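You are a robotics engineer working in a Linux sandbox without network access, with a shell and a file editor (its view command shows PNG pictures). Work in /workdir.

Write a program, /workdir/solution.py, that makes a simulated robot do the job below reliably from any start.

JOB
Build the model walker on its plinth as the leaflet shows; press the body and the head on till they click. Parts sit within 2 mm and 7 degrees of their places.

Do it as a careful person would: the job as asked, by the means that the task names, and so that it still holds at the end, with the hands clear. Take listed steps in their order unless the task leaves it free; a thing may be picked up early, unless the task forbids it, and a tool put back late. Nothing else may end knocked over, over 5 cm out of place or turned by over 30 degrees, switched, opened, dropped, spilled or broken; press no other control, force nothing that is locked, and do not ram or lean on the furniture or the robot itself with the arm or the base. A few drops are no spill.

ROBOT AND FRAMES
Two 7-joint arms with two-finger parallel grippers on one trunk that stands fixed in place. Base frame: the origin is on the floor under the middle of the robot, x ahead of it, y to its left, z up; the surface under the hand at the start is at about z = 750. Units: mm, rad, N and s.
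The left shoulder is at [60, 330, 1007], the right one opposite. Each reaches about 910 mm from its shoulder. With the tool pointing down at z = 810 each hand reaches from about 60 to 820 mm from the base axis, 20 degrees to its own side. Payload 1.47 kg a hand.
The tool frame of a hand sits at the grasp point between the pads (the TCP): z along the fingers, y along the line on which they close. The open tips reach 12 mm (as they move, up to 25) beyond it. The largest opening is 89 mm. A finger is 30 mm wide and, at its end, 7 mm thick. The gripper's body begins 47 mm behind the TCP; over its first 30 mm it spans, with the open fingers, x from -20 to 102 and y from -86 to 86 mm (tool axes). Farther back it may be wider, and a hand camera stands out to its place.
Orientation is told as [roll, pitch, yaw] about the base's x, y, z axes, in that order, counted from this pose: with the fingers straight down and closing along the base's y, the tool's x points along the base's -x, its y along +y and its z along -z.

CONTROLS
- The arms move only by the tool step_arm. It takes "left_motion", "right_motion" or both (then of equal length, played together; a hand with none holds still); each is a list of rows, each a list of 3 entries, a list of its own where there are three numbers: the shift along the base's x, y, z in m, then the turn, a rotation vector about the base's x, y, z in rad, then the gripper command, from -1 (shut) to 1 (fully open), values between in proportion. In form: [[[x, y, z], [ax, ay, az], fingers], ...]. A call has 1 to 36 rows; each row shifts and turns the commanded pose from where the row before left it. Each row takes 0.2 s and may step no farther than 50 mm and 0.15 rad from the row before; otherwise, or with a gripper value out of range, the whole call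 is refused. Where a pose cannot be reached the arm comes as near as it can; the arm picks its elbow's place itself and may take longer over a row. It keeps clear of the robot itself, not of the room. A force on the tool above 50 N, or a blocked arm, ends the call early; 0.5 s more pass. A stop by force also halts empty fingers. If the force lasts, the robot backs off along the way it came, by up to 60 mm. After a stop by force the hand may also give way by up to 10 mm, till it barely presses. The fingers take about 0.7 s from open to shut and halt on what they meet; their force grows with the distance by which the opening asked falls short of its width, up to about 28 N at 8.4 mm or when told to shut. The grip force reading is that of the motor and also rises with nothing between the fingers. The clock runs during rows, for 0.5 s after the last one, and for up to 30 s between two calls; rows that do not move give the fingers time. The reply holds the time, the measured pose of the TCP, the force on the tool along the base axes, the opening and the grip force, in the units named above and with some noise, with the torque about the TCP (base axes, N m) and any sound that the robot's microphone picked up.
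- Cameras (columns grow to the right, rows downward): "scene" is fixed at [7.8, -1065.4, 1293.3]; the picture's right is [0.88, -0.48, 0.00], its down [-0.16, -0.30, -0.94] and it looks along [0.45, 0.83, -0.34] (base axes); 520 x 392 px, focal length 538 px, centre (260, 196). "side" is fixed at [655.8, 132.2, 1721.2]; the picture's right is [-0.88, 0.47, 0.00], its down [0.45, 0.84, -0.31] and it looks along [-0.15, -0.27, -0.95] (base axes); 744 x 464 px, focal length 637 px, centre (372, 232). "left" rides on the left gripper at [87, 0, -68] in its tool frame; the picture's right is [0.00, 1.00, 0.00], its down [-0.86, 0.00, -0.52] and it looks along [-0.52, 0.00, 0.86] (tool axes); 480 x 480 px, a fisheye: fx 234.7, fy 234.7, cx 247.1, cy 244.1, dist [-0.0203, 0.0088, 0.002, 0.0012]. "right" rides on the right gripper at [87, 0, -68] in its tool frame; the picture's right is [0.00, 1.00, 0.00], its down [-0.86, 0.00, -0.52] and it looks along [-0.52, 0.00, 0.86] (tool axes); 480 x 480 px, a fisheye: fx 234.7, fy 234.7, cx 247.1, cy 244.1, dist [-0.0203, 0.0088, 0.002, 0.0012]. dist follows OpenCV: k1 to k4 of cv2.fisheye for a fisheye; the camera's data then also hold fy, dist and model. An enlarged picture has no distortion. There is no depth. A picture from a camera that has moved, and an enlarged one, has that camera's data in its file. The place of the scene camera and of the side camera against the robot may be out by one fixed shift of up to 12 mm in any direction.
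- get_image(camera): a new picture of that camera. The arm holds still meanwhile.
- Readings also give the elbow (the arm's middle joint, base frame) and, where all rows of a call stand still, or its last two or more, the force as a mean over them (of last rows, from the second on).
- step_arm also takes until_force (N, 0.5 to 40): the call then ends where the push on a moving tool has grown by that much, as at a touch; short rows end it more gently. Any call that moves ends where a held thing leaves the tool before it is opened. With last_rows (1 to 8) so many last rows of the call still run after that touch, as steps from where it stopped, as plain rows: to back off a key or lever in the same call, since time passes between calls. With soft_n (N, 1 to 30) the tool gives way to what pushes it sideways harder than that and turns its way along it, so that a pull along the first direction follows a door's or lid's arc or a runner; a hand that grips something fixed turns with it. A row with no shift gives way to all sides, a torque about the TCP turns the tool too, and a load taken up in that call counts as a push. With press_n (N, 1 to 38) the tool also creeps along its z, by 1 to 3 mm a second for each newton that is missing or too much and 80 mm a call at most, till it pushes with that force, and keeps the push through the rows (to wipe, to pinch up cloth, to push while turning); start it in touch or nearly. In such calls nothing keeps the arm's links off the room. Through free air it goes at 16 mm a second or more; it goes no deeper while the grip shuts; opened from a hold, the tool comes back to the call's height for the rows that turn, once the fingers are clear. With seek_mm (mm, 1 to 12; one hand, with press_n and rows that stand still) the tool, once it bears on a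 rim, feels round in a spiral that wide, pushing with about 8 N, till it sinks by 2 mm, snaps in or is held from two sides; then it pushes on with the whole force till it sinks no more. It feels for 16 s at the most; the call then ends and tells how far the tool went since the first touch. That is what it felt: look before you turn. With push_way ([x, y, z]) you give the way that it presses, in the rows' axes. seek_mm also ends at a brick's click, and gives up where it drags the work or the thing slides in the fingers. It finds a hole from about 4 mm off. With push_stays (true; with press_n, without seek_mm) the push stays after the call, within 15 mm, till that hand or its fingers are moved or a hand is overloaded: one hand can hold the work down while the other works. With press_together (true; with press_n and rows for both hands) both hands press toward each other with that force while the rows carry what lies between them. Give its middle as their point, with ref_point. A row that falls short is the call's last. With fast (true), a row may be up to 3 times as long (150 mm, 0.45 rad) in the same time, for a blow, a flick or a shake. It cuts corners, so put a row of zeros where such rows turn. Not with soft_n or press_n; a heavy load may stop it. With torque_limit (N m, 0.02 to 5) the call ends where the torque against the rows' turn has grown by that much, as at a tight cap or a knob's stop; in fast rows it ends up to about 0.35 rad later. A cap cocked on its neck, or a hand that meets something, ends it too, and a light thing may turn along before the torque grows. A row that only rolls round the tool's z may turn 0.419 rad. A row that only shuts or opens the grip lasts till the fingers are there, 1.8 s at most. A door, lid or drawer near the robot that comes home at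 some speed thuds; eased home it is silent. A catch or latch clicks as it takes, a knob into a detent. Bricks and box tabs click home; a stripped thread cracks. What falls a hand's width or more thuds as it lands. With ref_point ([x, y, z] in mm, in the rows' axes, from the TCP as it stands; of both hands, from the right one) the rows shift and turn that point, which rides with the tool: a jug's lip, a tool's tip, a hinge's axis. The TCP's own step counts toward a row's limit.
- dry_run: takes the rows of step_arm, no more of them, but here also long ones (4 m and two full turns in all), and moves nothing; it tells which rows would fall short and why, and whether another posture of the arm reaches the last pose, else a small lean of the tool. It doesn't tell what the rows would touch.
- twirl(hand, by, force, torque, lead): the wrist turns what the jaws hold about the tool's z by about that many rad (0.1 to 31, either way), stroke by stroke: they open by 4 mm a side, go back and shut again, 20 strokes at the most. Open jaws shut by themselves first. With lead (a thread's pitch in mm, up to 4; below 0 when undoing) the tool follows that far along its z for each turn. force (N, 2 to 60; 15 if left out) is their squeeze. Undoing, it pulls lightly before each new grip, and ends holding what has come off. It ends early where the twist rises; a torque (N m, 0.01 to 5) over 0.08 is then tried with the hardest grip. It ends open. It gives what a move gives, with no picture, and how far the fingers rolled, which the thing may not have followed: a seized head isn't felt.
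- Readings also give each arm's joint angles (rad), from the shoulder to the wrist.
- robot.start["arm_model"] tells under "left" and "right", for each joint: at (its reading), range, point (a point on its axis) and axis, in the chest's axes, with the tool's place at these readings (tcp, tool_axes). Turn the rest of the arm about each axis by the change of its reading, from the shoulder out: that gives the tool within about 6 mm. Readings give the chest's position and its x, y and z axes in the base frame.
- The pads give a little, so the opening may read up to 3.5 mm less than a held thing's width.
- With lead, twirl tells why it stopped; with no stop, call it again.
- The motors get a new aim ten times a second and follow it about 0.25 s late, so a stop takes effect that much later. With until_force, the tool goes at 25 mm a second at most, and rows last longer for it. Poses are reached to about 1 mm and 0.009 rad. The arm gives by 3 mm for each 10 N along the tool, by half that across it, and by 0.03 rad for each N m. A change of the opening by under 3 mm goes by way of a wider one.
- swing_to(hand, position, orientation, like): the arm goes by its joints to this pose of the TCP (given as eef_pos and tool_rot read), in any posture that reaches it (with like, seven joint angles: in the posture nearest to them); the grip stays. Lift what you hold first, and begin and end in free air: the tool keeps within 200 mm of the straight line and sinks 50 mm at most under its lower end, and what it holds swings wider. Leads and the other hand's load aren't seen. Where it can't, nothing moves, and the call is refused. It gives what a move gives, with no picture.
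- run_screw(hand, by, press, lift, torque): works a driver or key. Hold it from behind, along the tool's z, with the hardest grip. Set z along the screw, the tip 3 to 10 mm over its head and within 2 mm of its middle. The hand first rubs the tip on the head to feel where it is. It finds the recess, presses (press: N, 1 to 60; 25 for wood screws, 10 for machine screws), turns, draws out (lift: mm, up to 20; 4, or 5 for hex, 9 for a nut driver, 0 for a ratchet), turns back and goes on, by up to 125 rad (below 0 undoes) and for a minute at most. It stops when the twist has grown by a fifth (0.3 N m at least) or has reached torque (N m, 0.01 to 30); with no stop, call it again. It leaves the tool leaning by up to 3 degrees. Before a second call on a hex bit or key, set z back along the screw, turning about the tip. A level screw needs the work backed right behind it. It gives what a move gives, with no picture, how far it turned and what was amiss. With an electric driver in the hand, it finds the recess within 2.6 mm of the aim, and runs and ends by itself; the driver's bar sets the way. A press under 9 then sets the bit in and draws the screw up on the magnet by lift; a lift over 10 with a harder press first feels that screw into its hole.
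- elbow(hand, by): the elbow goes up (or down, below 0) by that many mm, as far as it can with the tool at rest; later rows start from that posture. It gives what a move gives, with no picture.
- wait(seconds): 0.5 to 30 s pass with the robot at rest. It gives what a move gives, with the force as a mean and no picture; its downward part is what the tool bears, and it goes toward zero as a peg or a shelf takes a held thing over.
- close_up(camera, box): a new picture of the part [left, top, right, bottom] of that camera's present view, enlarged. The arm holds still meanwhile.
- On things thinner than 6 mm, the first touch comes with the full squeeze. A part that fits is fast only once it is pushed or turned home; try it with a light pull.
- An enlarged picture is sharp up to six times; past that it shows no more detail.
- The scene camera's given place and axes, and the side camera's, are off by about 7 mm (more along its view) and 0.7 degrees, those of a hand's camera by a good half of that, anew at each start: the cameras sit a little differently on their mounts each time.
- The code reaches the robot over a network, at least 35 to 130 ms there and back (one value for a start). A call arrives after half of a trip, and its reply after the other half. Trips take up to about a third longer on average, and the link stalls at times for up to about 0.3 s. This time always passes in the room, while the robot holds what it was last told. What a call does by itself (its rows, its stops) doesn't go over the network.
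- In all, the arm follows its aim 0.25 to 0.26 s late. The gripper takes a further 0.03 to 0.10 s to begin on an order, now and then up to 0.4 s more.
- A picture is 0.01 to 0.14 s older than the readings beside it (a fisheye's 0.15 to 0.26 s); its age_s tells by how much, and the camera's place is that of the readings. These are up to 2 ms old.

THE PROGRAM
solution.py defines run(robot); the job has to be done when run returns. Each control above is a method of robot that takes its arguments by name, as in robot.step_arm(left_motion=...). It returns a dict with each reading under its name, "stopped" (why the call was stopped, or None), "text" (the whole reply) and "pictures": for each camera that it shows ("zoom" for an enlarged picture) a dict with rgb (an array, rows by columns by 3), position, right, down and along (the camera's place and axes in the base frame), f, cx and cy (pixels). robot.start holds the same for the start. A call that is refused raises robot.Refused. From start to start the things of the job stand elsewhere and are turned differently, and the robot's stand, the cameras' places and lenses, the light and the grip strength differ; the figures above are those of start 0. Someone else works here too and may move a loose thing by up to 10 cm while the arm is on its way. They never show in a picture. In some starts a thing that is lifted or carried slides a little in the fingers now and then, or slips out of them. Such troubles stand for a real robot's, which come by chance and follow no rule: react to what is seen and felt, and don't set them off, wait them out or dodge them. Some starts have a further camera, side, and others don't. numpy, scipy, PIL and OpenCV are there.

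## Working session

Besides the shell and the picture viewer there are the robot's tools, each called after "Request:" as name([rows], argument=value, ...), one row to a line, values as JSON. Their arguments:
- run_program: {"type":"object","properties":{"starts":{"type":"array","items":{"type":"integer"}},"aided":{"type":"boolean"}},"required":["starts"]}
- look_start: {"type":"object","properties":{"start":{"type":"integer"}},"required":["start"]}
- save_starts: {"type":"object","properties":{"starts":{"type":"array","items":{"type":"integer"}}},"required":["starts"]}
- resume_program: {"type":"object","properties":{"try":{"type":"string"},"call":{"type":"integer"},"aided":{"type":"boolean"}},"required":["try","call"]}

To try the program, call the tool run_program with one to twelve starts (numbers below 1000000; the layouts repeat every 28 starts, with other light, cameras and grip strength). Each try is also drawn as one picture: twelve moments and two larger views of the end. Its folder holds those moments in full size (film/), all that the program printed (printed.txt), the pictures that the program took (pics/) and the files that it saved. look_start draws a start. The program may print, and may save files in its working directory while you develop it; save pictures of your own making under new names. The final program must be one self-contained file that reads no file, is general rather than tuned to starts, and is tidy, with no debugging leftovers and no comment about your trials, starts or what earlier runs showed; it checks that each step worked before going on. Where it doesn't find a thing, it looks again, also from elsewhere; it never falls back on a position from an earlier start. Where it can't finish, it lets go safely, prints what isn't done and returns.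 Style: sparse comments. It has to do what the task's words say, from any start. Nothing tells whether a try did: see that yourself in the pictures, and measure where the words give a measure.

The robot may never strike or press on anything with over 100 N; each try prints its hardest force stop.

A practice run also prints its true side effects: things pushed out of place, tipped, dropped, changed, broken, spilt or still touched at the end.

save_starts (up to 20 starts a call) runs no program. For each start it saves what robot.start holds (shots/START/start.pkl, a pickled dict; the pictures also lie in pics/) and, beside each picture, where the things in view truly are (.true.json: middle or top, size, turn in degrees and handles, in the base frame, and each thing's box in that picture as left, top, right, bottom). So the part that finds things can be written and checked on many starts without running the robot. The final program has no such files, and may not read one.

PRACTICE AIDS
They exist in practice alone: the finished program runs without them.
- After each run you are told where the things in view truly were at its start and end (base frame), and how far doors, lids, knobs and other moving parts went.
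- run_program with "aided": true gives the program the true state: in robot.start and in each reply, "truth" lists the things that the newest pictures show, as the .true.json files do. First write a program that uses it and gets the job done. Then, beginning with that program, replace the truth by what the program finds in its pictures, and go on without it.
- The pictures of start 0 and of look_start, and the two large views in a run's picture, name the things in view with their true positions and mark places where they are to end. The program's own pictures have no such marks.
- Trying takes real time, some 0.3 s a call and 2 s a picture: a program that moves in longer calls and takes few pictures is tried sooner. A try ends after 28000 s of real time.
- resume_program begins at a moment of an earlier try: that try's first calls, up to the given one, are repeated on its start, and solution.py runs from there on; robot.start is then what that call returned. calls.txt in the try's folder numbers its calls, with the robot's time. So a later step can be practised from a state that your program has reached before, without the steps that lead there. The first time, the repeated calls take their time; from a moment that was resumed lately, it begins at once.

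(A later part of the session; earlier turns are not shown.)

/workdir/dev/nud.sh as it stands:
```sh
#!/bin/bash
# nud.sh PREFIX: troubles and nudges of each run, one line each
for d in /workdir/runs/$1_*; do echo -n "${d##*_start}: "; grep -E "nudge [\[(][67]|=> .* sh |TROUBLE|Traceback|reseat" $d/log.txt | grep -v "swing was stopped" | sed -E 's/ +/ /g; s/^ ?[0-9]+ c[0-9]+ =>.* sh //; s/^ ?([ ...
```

Request:
run_program(starts=[93,95,96,97,98,99,100,101,102,103,104,105], aided=false)

```text
start 93: the program ran to its end; ended at 954 s after 553 calls; force stops 0; side effects: none; picture: runs/051_start93/film.png
truly, at the start (base frame, mm): display plinth middle [738.0, -108.0, 775.0], turned -171.0 degrees; walker leg middle [648.0, 133.0, 792.0], turned -108.0 degrees; walker leg middle [676.0, -207.0, 792.0], turned 80.0 degrees; walker hip block middle [694.0, -17.0, 774.0], turned -170.0 degrees; engine pack middle [560.0, 211.0, 782.0], turned 177.0 degrees; claw arm middle [619.0, 90.0, 784.0], turned -91.0 degrees; drill arm middle [628.0, -136.0, 784.0], turned 171.0 degrees; walker body middle [765.0, 203.0, 785.0], turned -12.0 degrees; walker head middle [690.0, 200.0, 769.0], turned 65.0 degrees; cream project board middle [656.0, 3.0, 754.0], turned -94.0 degrees
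truly, at the end (base frame, mm): display plinth middle [573.0, -16.0, 775.0], turned -171.0 degrees; walker leg middle [557.0, -13.0, 810.0], turned -172.0 degrees; walker leg middle [587.0, -8.0, 810.0], turned -171.0 degrees; walker hip block middle [573.0, -13.0, 850.0], turned -172.0 degrees; engine pack middle [577.0, -44.0, 885.0], turned -172.0 degrees; claw arm middle [600.0, 1.0, 871.0], turned -172.0 degrees; drill arm middle [541.0, -6.0, 871.0], turned -172.0 degrees; walker body middle [573.0, -16.0, 882.0], turned -172.0 degrees; walker head middle [573.0, -16.0, 911.0], turned -172.0 degrees
Taking stock, as the engine has left the fingers.
Taking stock, as the head has left the fingers.
Taking stock, as the head has left the fingers.
The walker is built.

start 95: the program ran to its end; ended at 758 s after 455 calls; force stops 0; side effects: none; picture: runs/051_start95/film.png
truly, at the start (base frame, mm): display plinth middle [480.0, 86.0, 775.0], turned -17.0 degrees; walker leg middle [620.0, 205.0, 792.0], turned -80.0 degrees; walker leg middle [563.0, -306.0, 783.0], turned -62.0 degrees; walker hip block middle [459.0, -188.0, 770.0], turned 82.0 degrees; engine pack middle [483.0, -69.0, 782.0], turned 35.0 degrees; claw arm middle [706.0, 215.0, 784.0], turned 134.0 degrees; drill arm middle [762.0, -149.0, 788.0], turned -68.0 degrees; walker body middle [552.0, -34.0, 785.0], turned 132.0 degrees; walker head middle [453.0, 281.0, 760.0], turned -13.0 degrees; cream project board middle [605.0, 0.0, 754.0], turned -90.0 degrees
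truly, at the end (base frame, mm): display plinth middle [525.0, 92.0, 775.0], turned -17.0 degrees; walker leg middle [509.0, 92.0, 810.0], turned -17.0 degrees; walker leg middle [538.0, 83.0, 810.0], turned -17.0 degrees; walker hip block middle [525.0, 90.0, 850.0], turned -17.0 degrees; engine pack middle [534.0, 120.0, 885.0], turned -17.0 degrees; claw arm middle [493.0, 89.0, 871.0], turned -17.0 degrees; drill arm middle [549.0, 71.0, 871.0], turned -17.0 degrees; walker body middle [525.0, 93.0, 882.0], turned -17.0 degrees; walker head middle [525.0, 93.0, 911.0], turned -17.0 degrees
Taking stock, as the fingers did not close on the leg as planned.
Taking stock, as the drill is not seen in the fingers.
The walker is built.

start 96: the program ran to its end; ended at 650 s after 414 calls; force stops 0; side effects: none; picture: runs/051_start96/film.png
truly, at the start (base frame, mm): display plinth middle [509.0, 192.0, 775.0], turned 171.0 degrees; walker leg middle [497.0, -31.0, 792.0], turned 30.0 degrees; walker leg middle [685.0, -26.0, 792.0], turned 37.0 degrees; walker hip block middle [626.0, -115.0, 774.0], turned 141.0 degrees; engine pack middle [520.0, 277.0, 782.0], turned 113.0 degrees; claw arm middle [434.0, 9.0, 775.0], turned 163.0 degrees; drill arm middle [471.0, -237.0, 775.0], turned -98.0 degrees; walker body middle [557.0, -142.0, 785.0], turned -90.0 degrees; walker head middle [494.0, -107.0, 769.0], turned 104.0 degrees; cream project board middle [607.0, 36.0, 754.0], turned -90.0 degrees
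truly, at the end (base frame, mm): display plinth middle [526.0, 103.0, 775.0], turned 171.0 degrees; walker leg middle [511.0, 110.0, 810.0], turned 171.0 degrees; walker leg middle [541.0, 106.0, 810.0], turned 171.0 degrees; walker hip block middle [526.0, 105.0, 850.0], turned 171.0 degrees; engine pack middle [521.0, 74.0, 885.0], turned 171.0 degrees; claw arm middle [556.0, 111.0, 871.0], turned 171.0 degrees; drill arm middle [498.0, 120.0, 871.0], turned 171.0 degrees; walker body middle [525.0, 102.0, 882.0], turned 171.0 degrees; walker head middle [526.0, 102.0, 911.0], turned 171.0 degrees
The walker is built.

start 97: the program ran to its end; ended at 621 s after 377 calls; force stops 0; side effects: none; picture: runs/051_start97/film.png
truly, at the start (base frame, mm): display plinth middle [464.0, 276.0, 773.0], turned 15.0 degrees; walker leg middle [459.0, -34.0, 783.0], turned -38.0 degrees; walker leg middle [578.0, -183.0, 792.0], turned -21.0 degrees; walker hip block middle [686.0, -197.0, 773.0], turned 113.0 degrees; engine pack middle [739.0, 205.0, 782.0], turned -130.0 degrees; claw arm middle [410.0, 176.0, 775.0], turned -101.0 degrees; drill arm middle [563.0, 161.0, 784.0], turned -132.0 degrees; walker body middle [713.0, -52.0, 785.0], turned -65.0 degrees; walker head middle [727.0, 77.0, 769.0], turned -51.0 degrees; cream project board middle [613.0, 53.0, 754.0], turned -91.0 degrees
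truly, at the end (base frame, mm): display plinth middle [573.0, 20.0, 775.0], turned 15.0 degrees; walker leg middle [559.0, 11.0, 810.0], turned 15.0 degrees; walker leg middle [588.0, 19.0, 810.0], turned 15.0 degrees; walker hip block middle [573.0, 18.0, 850.0], turned 15.0 degrees; engine pack middle [565.0, 48.0, 885.0], turned 15.0 degrees; claw arm middle [548.0, 0.0, 871.0], turned 15.0 degrees; drill arm middle [605.0, 14.0, 871.0], turned 15.0 degrees; walker body middle [572.0, 20.0, 882.0], turned 15.0 degrees; walker head middle [573.0, 20.0, 911.0], turned 15.0 degrees
The walker is built.

start 98: the program ran to its end; ended at 624 s after 399 calls; force stops 0; side effects: none; picture: runs/051_start98/film.png
truly, at the start (base frame, mm): display plinth middle [570.0, -48.0, 775.0], turned -134.0 degrees; walker leg middle [536.0, 136.0, 792.0], turned 9.0 degrees; walker leg middle [648.0, 184.0, 792.0], turned 50.0 degrees; walker hip block middle [755.0, -202.0, 774.0], turned -155.0 degrees; engine pack middle [512.0, 88.0, 778.0], turned -178.0 degrees; claw arm middle [721.0, -94.0, 784.0], turned 44.0 degrees; drill arm middle [679.0, -206.0, 784.0], turned 169.0 degrees; walker body middle [742.0, 151.0, 785.0], turned 148.0 degrees; walker head middle [789.0, -128.0, 769.0], turned 87.0 degrees; cream project board middle [661.0, 3.0, 754.0], turned -90.0 degrees
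truly, at the end (base frame, mm): display plinth middle [570.0, -48.0, 775.0], turned -134.0 degrees; walker leg middle [577.0, -34.0, 810.0], turned -134.0 degrees; walker leg middle [556.0, -56.0, 810.0], turned -134.0 degrees; walker hip block middle [569.0, -47.0, 850.0], turned -134.0 degrees; engine pack middle [592.0, -69.0, 885.0], turned -134.0 degrees; claw arm middle [581.0, -19.0, 871.0], turned -134.0 degrees; drill arm middle [540.0, -61.0, 871.0], turned -134.0 degrees; walker body middle [571.0, -49.0, 882.0], turned -134.0 degrees; walker head middle [571.0, -49.0, 911.0], turned -135.0 degrees
The walker is built.

start 99: the program ran to its end; ended at 617 s after 394 calls; force stops 0; side effects: none; picture: runs/051_start99/film.png
truly, at the start (base frame, mm): display plinth middle [571.0, -68.0, 775.0], turned 105.0 degrees; walker leg middle [432.0, 118.0, 783.0], turned -174.0 degrees; walker leg middle [425.0, -92.0, 761.0], turned 151.0 degrees; walker hip block middle [657.0, -351.0, 765.0], turned -76.0 degrees; engine pack middle [448.0, -38.0, 773.0], turned 64.0 degrees; claw arm middle [525.0, 209.0, 780.0], turned 28.0 degrees; drill arm middle [732.0, -112.0, 784.0], turned 49.0 degrees; walker body middle [666.0, 150.0, 785.0], turned 126.0 degrees; walker head middle [514.0, 34.0, 769.0], turned -161.0 degrees; cream project board middle [605.0, -50.0, 754.0], turned -90.0 degrees
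truly, at the end (base frame, mm): display plinth middle [571.0, -68.0, 775.0], turned 105.0 degrees; walker leg middle [580.0, -81.0, 810.0], turned 104.0 degrees; walker leg middle [572.0, -52.0, 810.0], turned 104.0 degrees; walker hip block middle [574.0, -68.0, 850.0], turned 104.0 degrees; engine pack middle [543.0, -76.0, 885.0], turned 104.0 degrees; claw arm middle [591.0, -94.0, 871.0], turned 104.0 degrees; drill arm middle [577.0, -37.0, 871.0], turned 104.0 degrees; walker body middle [571.0, -69.0, 882.0], turned 104.0 degrees; walker head middle [571.0, -69.0, 911.0], turned 104.0 degrees
Taking stock, as the fingers did not close on the hip as planned.
The walker is built.

start 100: the program ran to its end; ended at 604 s after 382 calls; force stops 0; side effects: none; picture: runs/051_start100/film.png
truly, at the start (base frame, mm): display plinth middle [584.0, -10.0, 775.0], turned -19.0 degrees; walker leg middle [438.0, -132.0, 783.0], turned 161.0 degrees; walker leg middle [646.0, -180.0, 792.0], turned 124.0 degrees; walker hip block middle [593.0, 103.0, 774.0], turned 134.0 degrees; engine pack middle [778.0, 131.0, 782.0], turned 22.0 degrees; claw arm middle [570.0, 273.0, 761.0], turned 78.0 degrees; drill arm middle [505.0, 152.0, 775.0], turned -160.0 degrees; walker body middle [773.0, -170.0, 785.0], turned 148.0 degrees; walker head middle [693.0, -237.0, 769.0], turned -155.0 degrees; cream project board middle [653.0, -4.0, 754.0], turned -90.0 degrees
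truly, at the end (base frame, mm): display plinth middle [584.0, -10.0, 775.0], turned -19.0 degrees; walker leg middle [597.0, -19.0, 810.0], turned -19.0 degrees; walker leg middle [568.0, -10.0, 810.0], turned -19.0 degrees; walker hip block middle [584.0, -12.0, 850.0], turned -18.0 degrees; engine pack middle [594.0, 17.0, 886.0], turned -18.0 degrees; claw arm middle [552.0, -13.0, 871.0], turned -18.0 degrees; drill arm middle [608.0, -32.0, 871.0], turned -18.0 degrees; walker body middle [585.0, -9.0, 882.0], turned -18.0 degrees; walker head middle [584.0, -10.0, 911.0], turned -18.0 degrees
The walker is built.

start 101: the program ran to its end; ended at 818 s after 514 calls; force stops 0; side effects: none; picture: runs/051_start101/film.png
truly, at the start (base frame, mm): display plinth middle [494.0, 47.0, 775.0], turned -45.0 degrees; walker leg middle [377.0, -123.0, 783.0], turned 14.0 degrees; walker leg middle [351.0, 219.0, 783.0], turned 114.0 degrees; walker hip block middle [613.0, 42.0, 774.0], turned -79.0 degrees; engine pack middle [659.0, 225.0, 782.0], turned 170.0 degrees; claw arm middle [566.0, 346.0, 775.0], turned -36.0 degrees; drill arm middle [451.0, -239.0, 775.0], turned 64.0 degrees; walker body middle [611.0, -164.0, 785.0], turned -30.0 degrees; walker head middle [680.0, 177.0, 769.0], turned 94.0 degrees; cream project board middle [605.0, 50.0, 754.0], turned -90.0 degrees
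truly, at the end (base frame, mm): display plinth middle [522.0, -38.0, 775.0], turned -45.0 degrees; walker leg middle [508.0, -31.0, 810.0], turned -45.0 degrees; walker leg middle [529.0, -53.0, 810.0], turned -45.0 degrees; walker hip block middle [521.0, -40.0, 850.0], turned -45.0 degrees; engine pack middle [543.0, -18.0, 885.0], turned -45.0 degrees; claw arm middle [492.0, -26.0, 871.0], turned -45.0 degrees; drill arm middle [534.0, -69.0, 871.0], turned -45.0 degrees; walker body middle [523.0, -38.0, 882.0], turned -45.0 degrees; walker head middle [523.0, -38.0, 911.0], turned -45.0 degrees
Taking stock, as the plinth has left the fingers.
Taking stock, as the hip has left the fingers.
Taking stock, as the claw is not to be seen.
The walker is built.

start 102: the program ran to its end; ended at 757 s after 461 calls; force stops 0; side effects: none; picture: runs/051_start102/film.png
truly, at the start (base frame, mm): display plinth middle [647.0, -90.0, 775.0], turned -49.0 degrees; walker leg middle [462.0, -40.0, 761.0], turned 149.0 degrees; walker leg middle [655.0, -220.0, 792.0], turned 80.0 degrees; walker hip block middle [736.0, -298.0, 774.0], turned -19.0 degrees; engine pack middle [809.0, 51.0, 760.0], turned -69.0 degrees; claw arm middle [691.0, 120.0, 784.0], turned 65.0 degrees; drill arm middle [585.0, -372.0, 775.0], turned 148.0 degrees; walker body middle [656.0, -310.0, 785.0], turned 100.0 degrees; walker head middle [573.0, -203.0, 769.0], turned 56.0 degrees; cream project board middle [637.0, -91.0, 754.0], turned -93.0 degrees
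truly, at the end (base frame, mm): display plinth middle [560.0, 45.0, 775.0], turned -49.0 degrees; walker leg middle [566.0, 30.0, 810.0], turned -49.0 degrees; walker leg middle [546.0, 53.0, 810.0], turned -49.0 degrees; walker hip block middle [558.0, 44.0, 850.0], turned -49.0 degrees; engine pack middle [582.0, 64.0, 885.0], turned -49.0 degrees; claw arm middle [531.0, 59.0, 871.0], turned -49.0 degrees; drill arm middle [569.0, 14.0, 871.0], turned -49.0 degrees; walker body middle [560.0, 46.0, 882.0], turned -49.0 degrees; walker head middle [560.0, 45.0, 911.0], turned -49.0 degrees
The walker is built.

start 103: the program ran to its end; ended at 759 s after 508 calls; force stops 0; side effects: none; picture: runs/051_start103/film.png
truly, at the start (base frame, mm): display plinth middle [607.0, -153.0, 775.0], turned -92.0 degrees; walker leg middle [724.0, 77.0, 792.0], turned 31.0 degrees; walker leg middle [601.0, -36.0, 792.0], turned -98.0 degrees; walker hip block middle [500.0, -175.0, 772.0], turned -45.0 degrees; engine pack middle [627.0, 137.0, 773.0], turned -170.0 degrees; claw arm middle [525.0, -17.0, 784.0], turned 122.0 degrees; drill arm middle [604.0, -442.0, 775.0], turned -162.0 degrees; walker body middle [653.0, -321.0, 785.0], turned -75.0 degrees; walker head middle [592.0, -329.0, 769.0], turned -25.0 degrees; cream project board middle [642.0, -154.0, 754.0], turned -92.0 degrees
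truly, at the end (base frame, mm): display plinth middle [440.0, 69.0, 766.0], turned -84.0 degrees; walker leg middle [437.0, 54.0, 801.0], turned -84.0 degrees; walker leg middle [434.0, 83.0, 801.0], turned -84.0 degrees; walker hip block middle [438.0, 68.0, 841.0], turned -84.0 degrees; engine pack middle [469.0, 72.0, 876.0], turned -84.0 degrees; claw arm middle [425.0, 96.0, 862.0], turned -84.0 degrees; drill arm middle [430.0, 37.0, 862.0], turned -84.0 degrees; walker body middle [441.0, 69.0, 873.0], turned -84.0 degrees; walker head middle [441.0, 69.0, 902.0], turned -84.0 degrees
Taking stock, as the fingers did not close on the plinth as planned.
The walker is built.

start 104: the program ran to its end; ended at 637 s after 414 calls; force stops 0; side effects: none; picture: runs/051_start104/film.png
truly, at the start (base frame, mm): display plinth middle [484.0, 44.0, 775.0], turned -35.0 degrees; walker leg middle [476.0, -73.0, 792.0], turned -153.0 degrees; walker leg middle [436.0, -244.0, 783.0], turned 50.0 degrees; walker hip block middle [498.0, -183.0, 774.0], turned -128.0 degrees; engine pack middle [598.0, 175.0, 782.0], turned 173.0 degrees; claw arm middle [730.0, 176.0, 784.0], turned 31.0 degrees; drill arm middle [676.0, -117.0, 784.0], turned 23.0 degrees; walker body middle [623.0, 62.0, 785.0], turned 114.0 degrees; walker head middle [724.0, 120.0, 769.0], turned 5.0 degrees; cream project board middle [605.0, -29.0, 754.0], turned -93.0 degrees
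truly, at the end (base frame, mm): display plinth middle [405.0, 56.0, 766.0], turned -35.0 degrees; walker leg middle [389.0, 61.0, 801.0], turned -35.0 degrees; walker leg middle [414.0, 43.0, 801.0], turned -35.0 degrees; walker hip block middle [404.0, 54.0, 841.0], turned -34.0 degrees; engine pack middle [421.0, 80.0, 876.0], turned -34.0 degrees; claw arm middle [373.0, 62.0, 862.0], turned -34.0 degrees; drill arm middle [422.0, 28.0, 862.0], turned -34.0 degrees; walker body middle [405.0, 56.0, 873.0], turned -34.0 degrees; walker head middle [405.0, 56.0, 902.0], turned -34.0 degrees
The walker is built.

start 105: the program ran to its end; ended at 763 s after 494 calls; force stops 0; side effects: none; picture: runs/051_start105/film.png
truly, at the start (base frame, mm): display plinth middle [470.0, -119.0, 775.0], turned 174.0 degrees; walker leg middle [407.0, -51.0, 761.0], turned 65.0 degrees; walker leg middle [462.0, -231.0, 792.0], turned -148.0 degrees; walker hip block middle [514.0, -341.0, 772.0], turned -41.0 degrees; engine pack middle [709.0, 19.0, 782.0], turned -6.0 degrees; claw arm middle [579.0, 33.0, 784.0], turned -63.0 degrees; drill arm middle [626.0, -252.0, 784.0], turned -157.0 degrees; walker body middle [647.0, 116.0, 785.0], turned 102.0 degrees; walker head middle [573.0, -282.0, 769.0], turned -138.0 degrees; cream project board middle [585.0, -90.0, 754.0], turned -90.0 degrees
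truly, at the end (base frame, mm): display plinth middle [525.0, -89.0, 775.0], turned 174.0 degrees; walker leg middle [510.0, -82.0, 810.0], turned 174.0 degrees; walker leg middle [540.0, -85.0, 810.0], turned 174.0 degrees; walker hip block middle [524.0, -86.0, 850.0], turned 174.0 degrees; engine pack middle [521.0, -118.0, 885.0], turned 174.0 degrees; claw arm middle [554.0, -79.0, 871.0], turned 174.0 degrees; drill arm middle [496.0, -72.0, 871.0], turned 174.0 degrees; walker body middle [524.0, -89.0, 882.0], turned 174.0 degrees; walker head middle [524.0, -89.0, 911.0], turned 174.0 degrees
Taking stock, as the fingers did not close on the leg as planned.
The walker is built.
```

```bash
cd /workdir; ls runs/051_start93; cp -r src bak/src_051; dev/nud.sh 051 | sed -E 's/ [0-9]+ c[0-9]+ reseat/ R/g'
```

```text
calls.txt
dev.pkl
film
film.png
log.txt
pics
printed.txt
solution.py
100:  R 4 3.7 2.9 N67 1.6 1.4 N67 1.8 1.4 
101:  126 ! the plinth has left the fingers  261 ! the hip has left the fingers 3.0 3.1 N67 2.6 1.4 N6 0.5 1.7  573 ! the claw is not to be seen 2.3  R 8 N67 2.0 1.3 
102: 3.7  R 6 N6 1.5 2.9 N67 2.2 1.4 N6 1.5 2.3 N7 1.1 1.8 N67 1.2 1.0 
103:  123 ! the fingers did not close on the plinth as  2.7 3.3 N67 2.0 1.0 N67 2.3 1.7 N6 2.1 0.4 N6 2.3 1.8 N6 1.4 2.5 N7 0.6 3.2 N7 -0.4 3.2 N7 2.1 1.1 N6 1.0 1.4 
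104: 3.0 2.7 N67 1.7 1.6 N67 2.2 1.2 N6 2.2 1.6 N6 3.7 1.6 N6 1.9 1.9 
105:  195 ! the fingers did not close on the leg as pla 2.8 3.0 N67 3.0 0.9 N6 0.8 1.3  R 6 N6 1.6 2.1 N7 2.6 0.5 N6 1.7 2.2 N7 2.2 0.7 N6 2.1 1.0 N6 1.9 1.4 
93:  345 ! the engine has left the fingers 3.9  R 6 N6 1.7 2.7 N67 1.6 1.1  599 ! the head has left the fingers  703 ! the head has left the fingers N7 3.1 1.0 N6 1.8 1.8 
95:  153 ! the fingers did not close on the leg as pla 3.6  466 ! the drill is not seen in the fingers 3.1 N67 2.0 1.5 N67 2.3 1.5 N6 1.4 2.2 N7 1.8 1.3 
96: 2.6 2.7 N67 1.3 2.3 N7 1.5 2.2 N7 1.6 1.8  R 6 N6 1.5 2.4 N7 1.5 1.5 
97: 3.0 3.1 N67 1.4 1.4 N67 1.9 1.4 
98: 4.4  R 6 N6 1.4 3.0 N67 2.5 1.9 N6 1.7 2.0  519 ! swing_to was refused: it found no way there N67 3.0 1.4 N6 0.9 1.7 
99:  238 ! the fingers did not close on the hip as pla 1.7 3.7 N67 2.4 1.3 N6 1.9 1.5 N67 1.5 1.3 
```

```bash
cd /workdir && for r in 103 105 95 99; do echo == $r; grep -B9 "did not close" runs/051_start$r/log.txt | sed -E 's/ +/ /g' | cut -c1-150 | tail -6; grep -A14 "did not close" runs/051_start$r/log.txt | grep recog | sed -E 's/ +/ /g' | cut -c1-90; done; echo == 100; grep -B14 -A12 "reseat 4" runs/051_start100/log.txt | sed -E 's/ +/ /g' | cut -c1-150
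```

```text
== 103
 56 c46 #11 recog drill [603 -442 777] ag 70/64 riv [] v [31, 30] 5.2s
 56 c46 => missing [] built [0]
 56 c46 grasp right plinth w16.0 slant 0 tip [0 -0 20] flaw 0.82
 115 c50 #12 track plinth [606 -153 776] ag 88/92 moved 0.6/0.1 v [32] 0.2s
 119 c52 step [0.6 0.0 -35.0] uf 5 -> [608.1 -153.6 805.5] F [0.1 -0.1 1.4] op 25.6 
 123 c55 TROUBLE the fingers did not close on the plinth as planned
 130 c64 #14 recog plinth [678 -208 775] ag 83/89 riv [] v [38, 37] 2.1s
== 105
 172 c91 => [0.3 -0.2 -1.2] 0.1 deg
 172 c91 attach 2 leg
 172 c91 grasp left leg w19.7 slant 32 tip [-0 -1 32] flaw 0.99
 187 c96 #25 track leg [407 -49 759] ag 86/76 moved 1.7/0.5 v [42] 0.1s
 190 c98 step [9.4 17.2 -30.4] uf 5 -> [407.2 -61.5 780.3] F [-0.3 -0.3 0.3] op 29.7 
 195 c101 TROUBLE the fingers did not close on the leg as planned
 204 c111 #29 recog leg [346 22 760] ag 86/69 riv [] v [47, 48] 3.5s
== 95
 143 c63 #15 track plinth [524 93 775] ag 86/91 moved 0.6/0.3 v [34] 0.2s
 143 c63 attach 1 leg
 143 c63 grasp right leg w16.2 slant 0 tip [-0 -0 38] flaw 0.62
 147 c66 #16 track leg [563 -307 783] ag 86/77 moved 1.3/0.5 v [35] 0.1s
 151 c68 step [0.6 3.2 -36.1] uf 5 -> [568.9 -301.7 810.7] F [0.2 -0.4 -0.7] op 25.3 
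 153 c69 TROUBLE the fingers did not close on the leg as planned
== 99
 222 c121 => [0.5 0.2 -1.3] 0.3 deg
 222 c121 attach 3 hip
 222 c121 grasp right hip w30.0 slant 0 tip [0 -2 8] flaw 0.56
 230 c124 #34 track hip [658 -351 765] ag 85/87 moved 0.5/0.2 v [49] 0.1s
 234 c126 step [0.8 -0.5 -35.7] uf 5 -> [658.4 -352.0 782.2] F [0.1 -0.3 0.4] op 40.1 
 238 c129 TROUBLE the fingers did not close on the hip as planned
 247 c139 #39 recog hip [589 -352 766] ag 88/78 riv [604] v [55, 54] 3.2s
== 100
 292 c169 #60 track body [585 -10 900] ag 90/82 moved 0.6/0.5 v [76] 0.1s
 292 c170 #61 track hip [584 -12 850] ag 26/63 DOUBT moved 1.0/0.4 v [77] 0.6s
 292 c171 #62 track plinth123 [584 -10 813] ag 80/84 moved 0.5/0.1 v [78] 0.2s
 298 c175 push_home [0.2 0.0 14.4]
 300 c176 step [-0.0 -0.1 -16.4] uf 5 -> [591.1 -9.3 912.4] F [-0.6 0.5 -0.3] op 47.7 stopped in row 6 (right hand): the force on the tool changed 
 301 c177 step [-1.3 -1.4 -11.8] uf 5 -> [590.1 -9.5 912.4] F [0.7 0.2 1.2] op 47.7 stopped in row 4 (right hand): the force on the tool changed 
 305 c178 step [-0.0 -0.1 -17.8] uf 20 -> [591.8 -9.0 911.4] F [1.0 -0.3 0.7] op 47.7 stopped in row 16 (right hand): the force on the tool change 
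 309 c179 step [-0.0 -0.1 -20.8] uf 30.0 -> [595.8 -6.8 908.0] F [0.1 -0.7 23.6] op 48.0 
 312 c180 => True [2.5 3.7 6.1]
 316 c183 check_seat 
 316 c184 #63 track hip [589 -12 852] ag 0/0 DOUBT moved 5.0/0.0 v [79] 0.4s
 316 c185 #64 track plinth1234 [584 -10 834] ag 85/81 moved 0.5/0.5 v [80] 0.3s
 316 c186 #65 track body [584 -10 883] ag 92/82 moved 0.5/0.6 v [81] 0.1s
 316 c186 => [-0.2 -0.1 0.4] 0.6 deg
 316 c186 reseat 4
 316 c186 grasp right body w50.1 slant 0 tip [-0 -1 23] flaw 0.34
 322 c189 #66 track body [583 -10 883] ag 91/80 moved 0.8/0.3 v [82] 0.1s
 326 c191 step [1.0 -0.2 -35.8] uf 5 -> [582.3 -10.7 900.9] F [0.3 -0.5 -0.4] op 60.6 
 327 c192 => True op 50.0
 327 c192 push_home [-1.0 -0.4 -0.7]
 328 c193 step [0.0 0.0 -1.3] uf 5 -> [582.5 -10.8 901.2] F [-0.1 0.5 0.5] op 50.0 
 328 c193 arm_lost 
 328 c193 => False
 330 c194 step [0.0 0.0 -7.3] uf 20 -> [583.4 -10.3 900.0] F [-2.1 -1.5 7.4] op 50.0 snap
 332 c195 => True [-0.5 0.2 -1.9]
 336 c198 check_seat 
 336 c199 #67 track hip [582 -12 849] ag 11/71 DOUBT moved 2.2/0.3 v [83] 0.4s
```

```bash
cd /workdir && grep -B12 "drill is not seen in the f" runs/051_start95/log.txt | sed -E 's/ +/ /g' | cut -c1-140; echo; awk '$1>650 && $1<735' runs/051_start103/log.txt | grep -v "check_seat" | sed -E 's/ +/ /g; s/ v \[.*//' | cut -c1-110 | head -40
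```

```text
 436 c263 #82 track body [524 92 882] ag 91/77 moved 0.9/1.1 v [88] 0.1s
 436 c264 #83 track claw [491 88 870] ag 86/89 moved 2.1/4.6 v [89] 0.1s
 436 c264 => [-2.4 -0.2 -1.9] 4.4 deg sh 3.6
 436 c264 attach 7 drill
 436 c264 grasp right drill w18.0 slant 28 tip [0 -4 14] flaw 0.42
 455 c268 #84 track drill [761 -149 789] ag 65/69 moved 1.3/1.0 v [90] 0.1s
 459 c270 step [1.0 18.1 -31.4] uf 5 -> [756.4 -158.9 795.2] F [-0.2 0.0 0.4] op 28.0 
 460 c271 => True op 18.2
 462 c272 set_down [512 -108 770] tilt 88 slant 28
 466 c276 #85 track drill [521 -83 832] ag 46/56 DOUBT moved 3.2/2.5 v [91] 0.3s
 466 c276 #86 track drill [521 -83 832] ag 45/58 DOUBT moved 3.0/3.0 v [91] 0.3s
 466 c276 #87 recog drill [521 -83 831] ag 47/56 DOUBT riv [] v [91] 0.8s
 466 c276 TROUBLE the drill is not seen in the fingers

 653 c425 step [3.5 0.5 -60.3] uf 5 -> [408.8 134.9 894.3] F [0.2 -0.2 -0.3] op 39.9 
 655 c426 step [-1.0 -8.1 -0.3] uf 4 -> [408.0 127.0 893.1] F [0.7 -0.2 -0.6] op 39.9 
 664 c432 #138 track body [442 66 874] ag 90/71 moved 0.2/0.6
 664 c433 #139 track claw [425 95 862] ag 80/83 moved 2.5/2.9
 664 c433 => [-2.3 -0.6 -0.8] 2.9 deg sh 2.3
 664 c434 #140 track body [442 66 874] ag 88/67 moved 0.5/0.9
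 664 c435 #141 track drill [431 34 861] ag 72/57 moved 2.9/5.1
 664 c435 => [1.9 -0.1 -2.1] 5.1 deg sh 1.8
 664 c435 nudge [6]
 664 c436 #142 track body [442 66 874] ag 87/67 moved 0.6/0.4
 670 c438 step [1.1 -3.0 -60.2] uf 5 -> [405.0 134.2 895.4] F [-0.5 0.4 0.3] op 39.9 
 671 c439 step [1.7 -7.6 -0.9] uf 4 -> [407.0 126.1 893.2] F [-0.2 -0.6 -0.5] op 39.9 
 680 c445 #143 track body [442 67 874] ag 88/66 moved 0.6/0.7
 680 c446 #144 track claw [425 94 861] ag 79/85 moved 2.1/3.8
 680 c446 => [-1.2 -0.8 -1.5] 3.8 deg sh 1.4
 680 c447 #145 track body [442 67 874] ag 87/65 moved 0.2/0.2
 680 c448 #146 track drill [429 35 862] ag 60/76 moved 2.6/6.2
 680 c448 => [1.0 -2.0 -1.2] 6.2 deg sh 2.5
 680 c448 nudge [7]
 680 c449 #147 track body [442 67 874] ag 87/64 moved 0.4/0.4
 687 c451 step [2.0 -0.5 -57.8] uf 5 -> [421.4 -6.9 897.9] F [0.0 -0.2 0.5] op 39.9 
 688 c452 step [0.4 7.4 -1.4] uf 4 -> [422.4 1.9 895.8] F [0.4 -0.5 -0.7] op 39.9 
 698 c459 #148 track body [442 68 876] ag 84/59 moved 1.4/1.1
 698 c460 #149 track claw [426 95 862] ag 79/84 moved 2.7/5.4
 698 c460 => [-0.4 -0.2 -2.6] 5.4 deg sh 0.6
 698 c461 #150 track body [442 68 876] ag 82/60 moved 0.9/0.8
 698 c462 #151 track drill [430 36 863] ag 61/73 moved 3.7/5.8
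 698 c462 => [1.9 -2.5 -1.9] 5.8 deg sh 3.2
 698 c462 nudge [7]
 700 c464 #152 track body [441 69 877] ag 80/56 moved 1.2/1.2
 705 c466 step [7.0 2.2 -60.7] uf 5 -> [423.7 -4.9 894.9] F [0.7 0.7 0.1] op 39.9 
 706 c467 step [-1.7 6.0 1.5] uf 4 -> [422.3 0.6 896.7] F [0.8 0.3 0.3] op 39.9 
 717 c474 #153 track body [441 69 877] ag 77/60 moved 0.4/0.3
 717 c475 #154 track claw [425 95 862] ag 78/84 moved 5.3/7.5
 717 c475 => [0.8 0.7 -5.2] 7.5 deg sh -0.4
 717 c476 #155 track body [441 69 877] ag 78/57 moved 0.1/0.1
 717 c477 #156 track drill [430 36 862] ag 62/78 moved 4.4/5.7
 717 c477 => [2.4 -2.5 -2.7] 5.7 deg sh 3.2
 717 c477 nudge [7]
 719 c479 #157 track body [441 67 872] ag 91/78 moved 5.5/6.0
```

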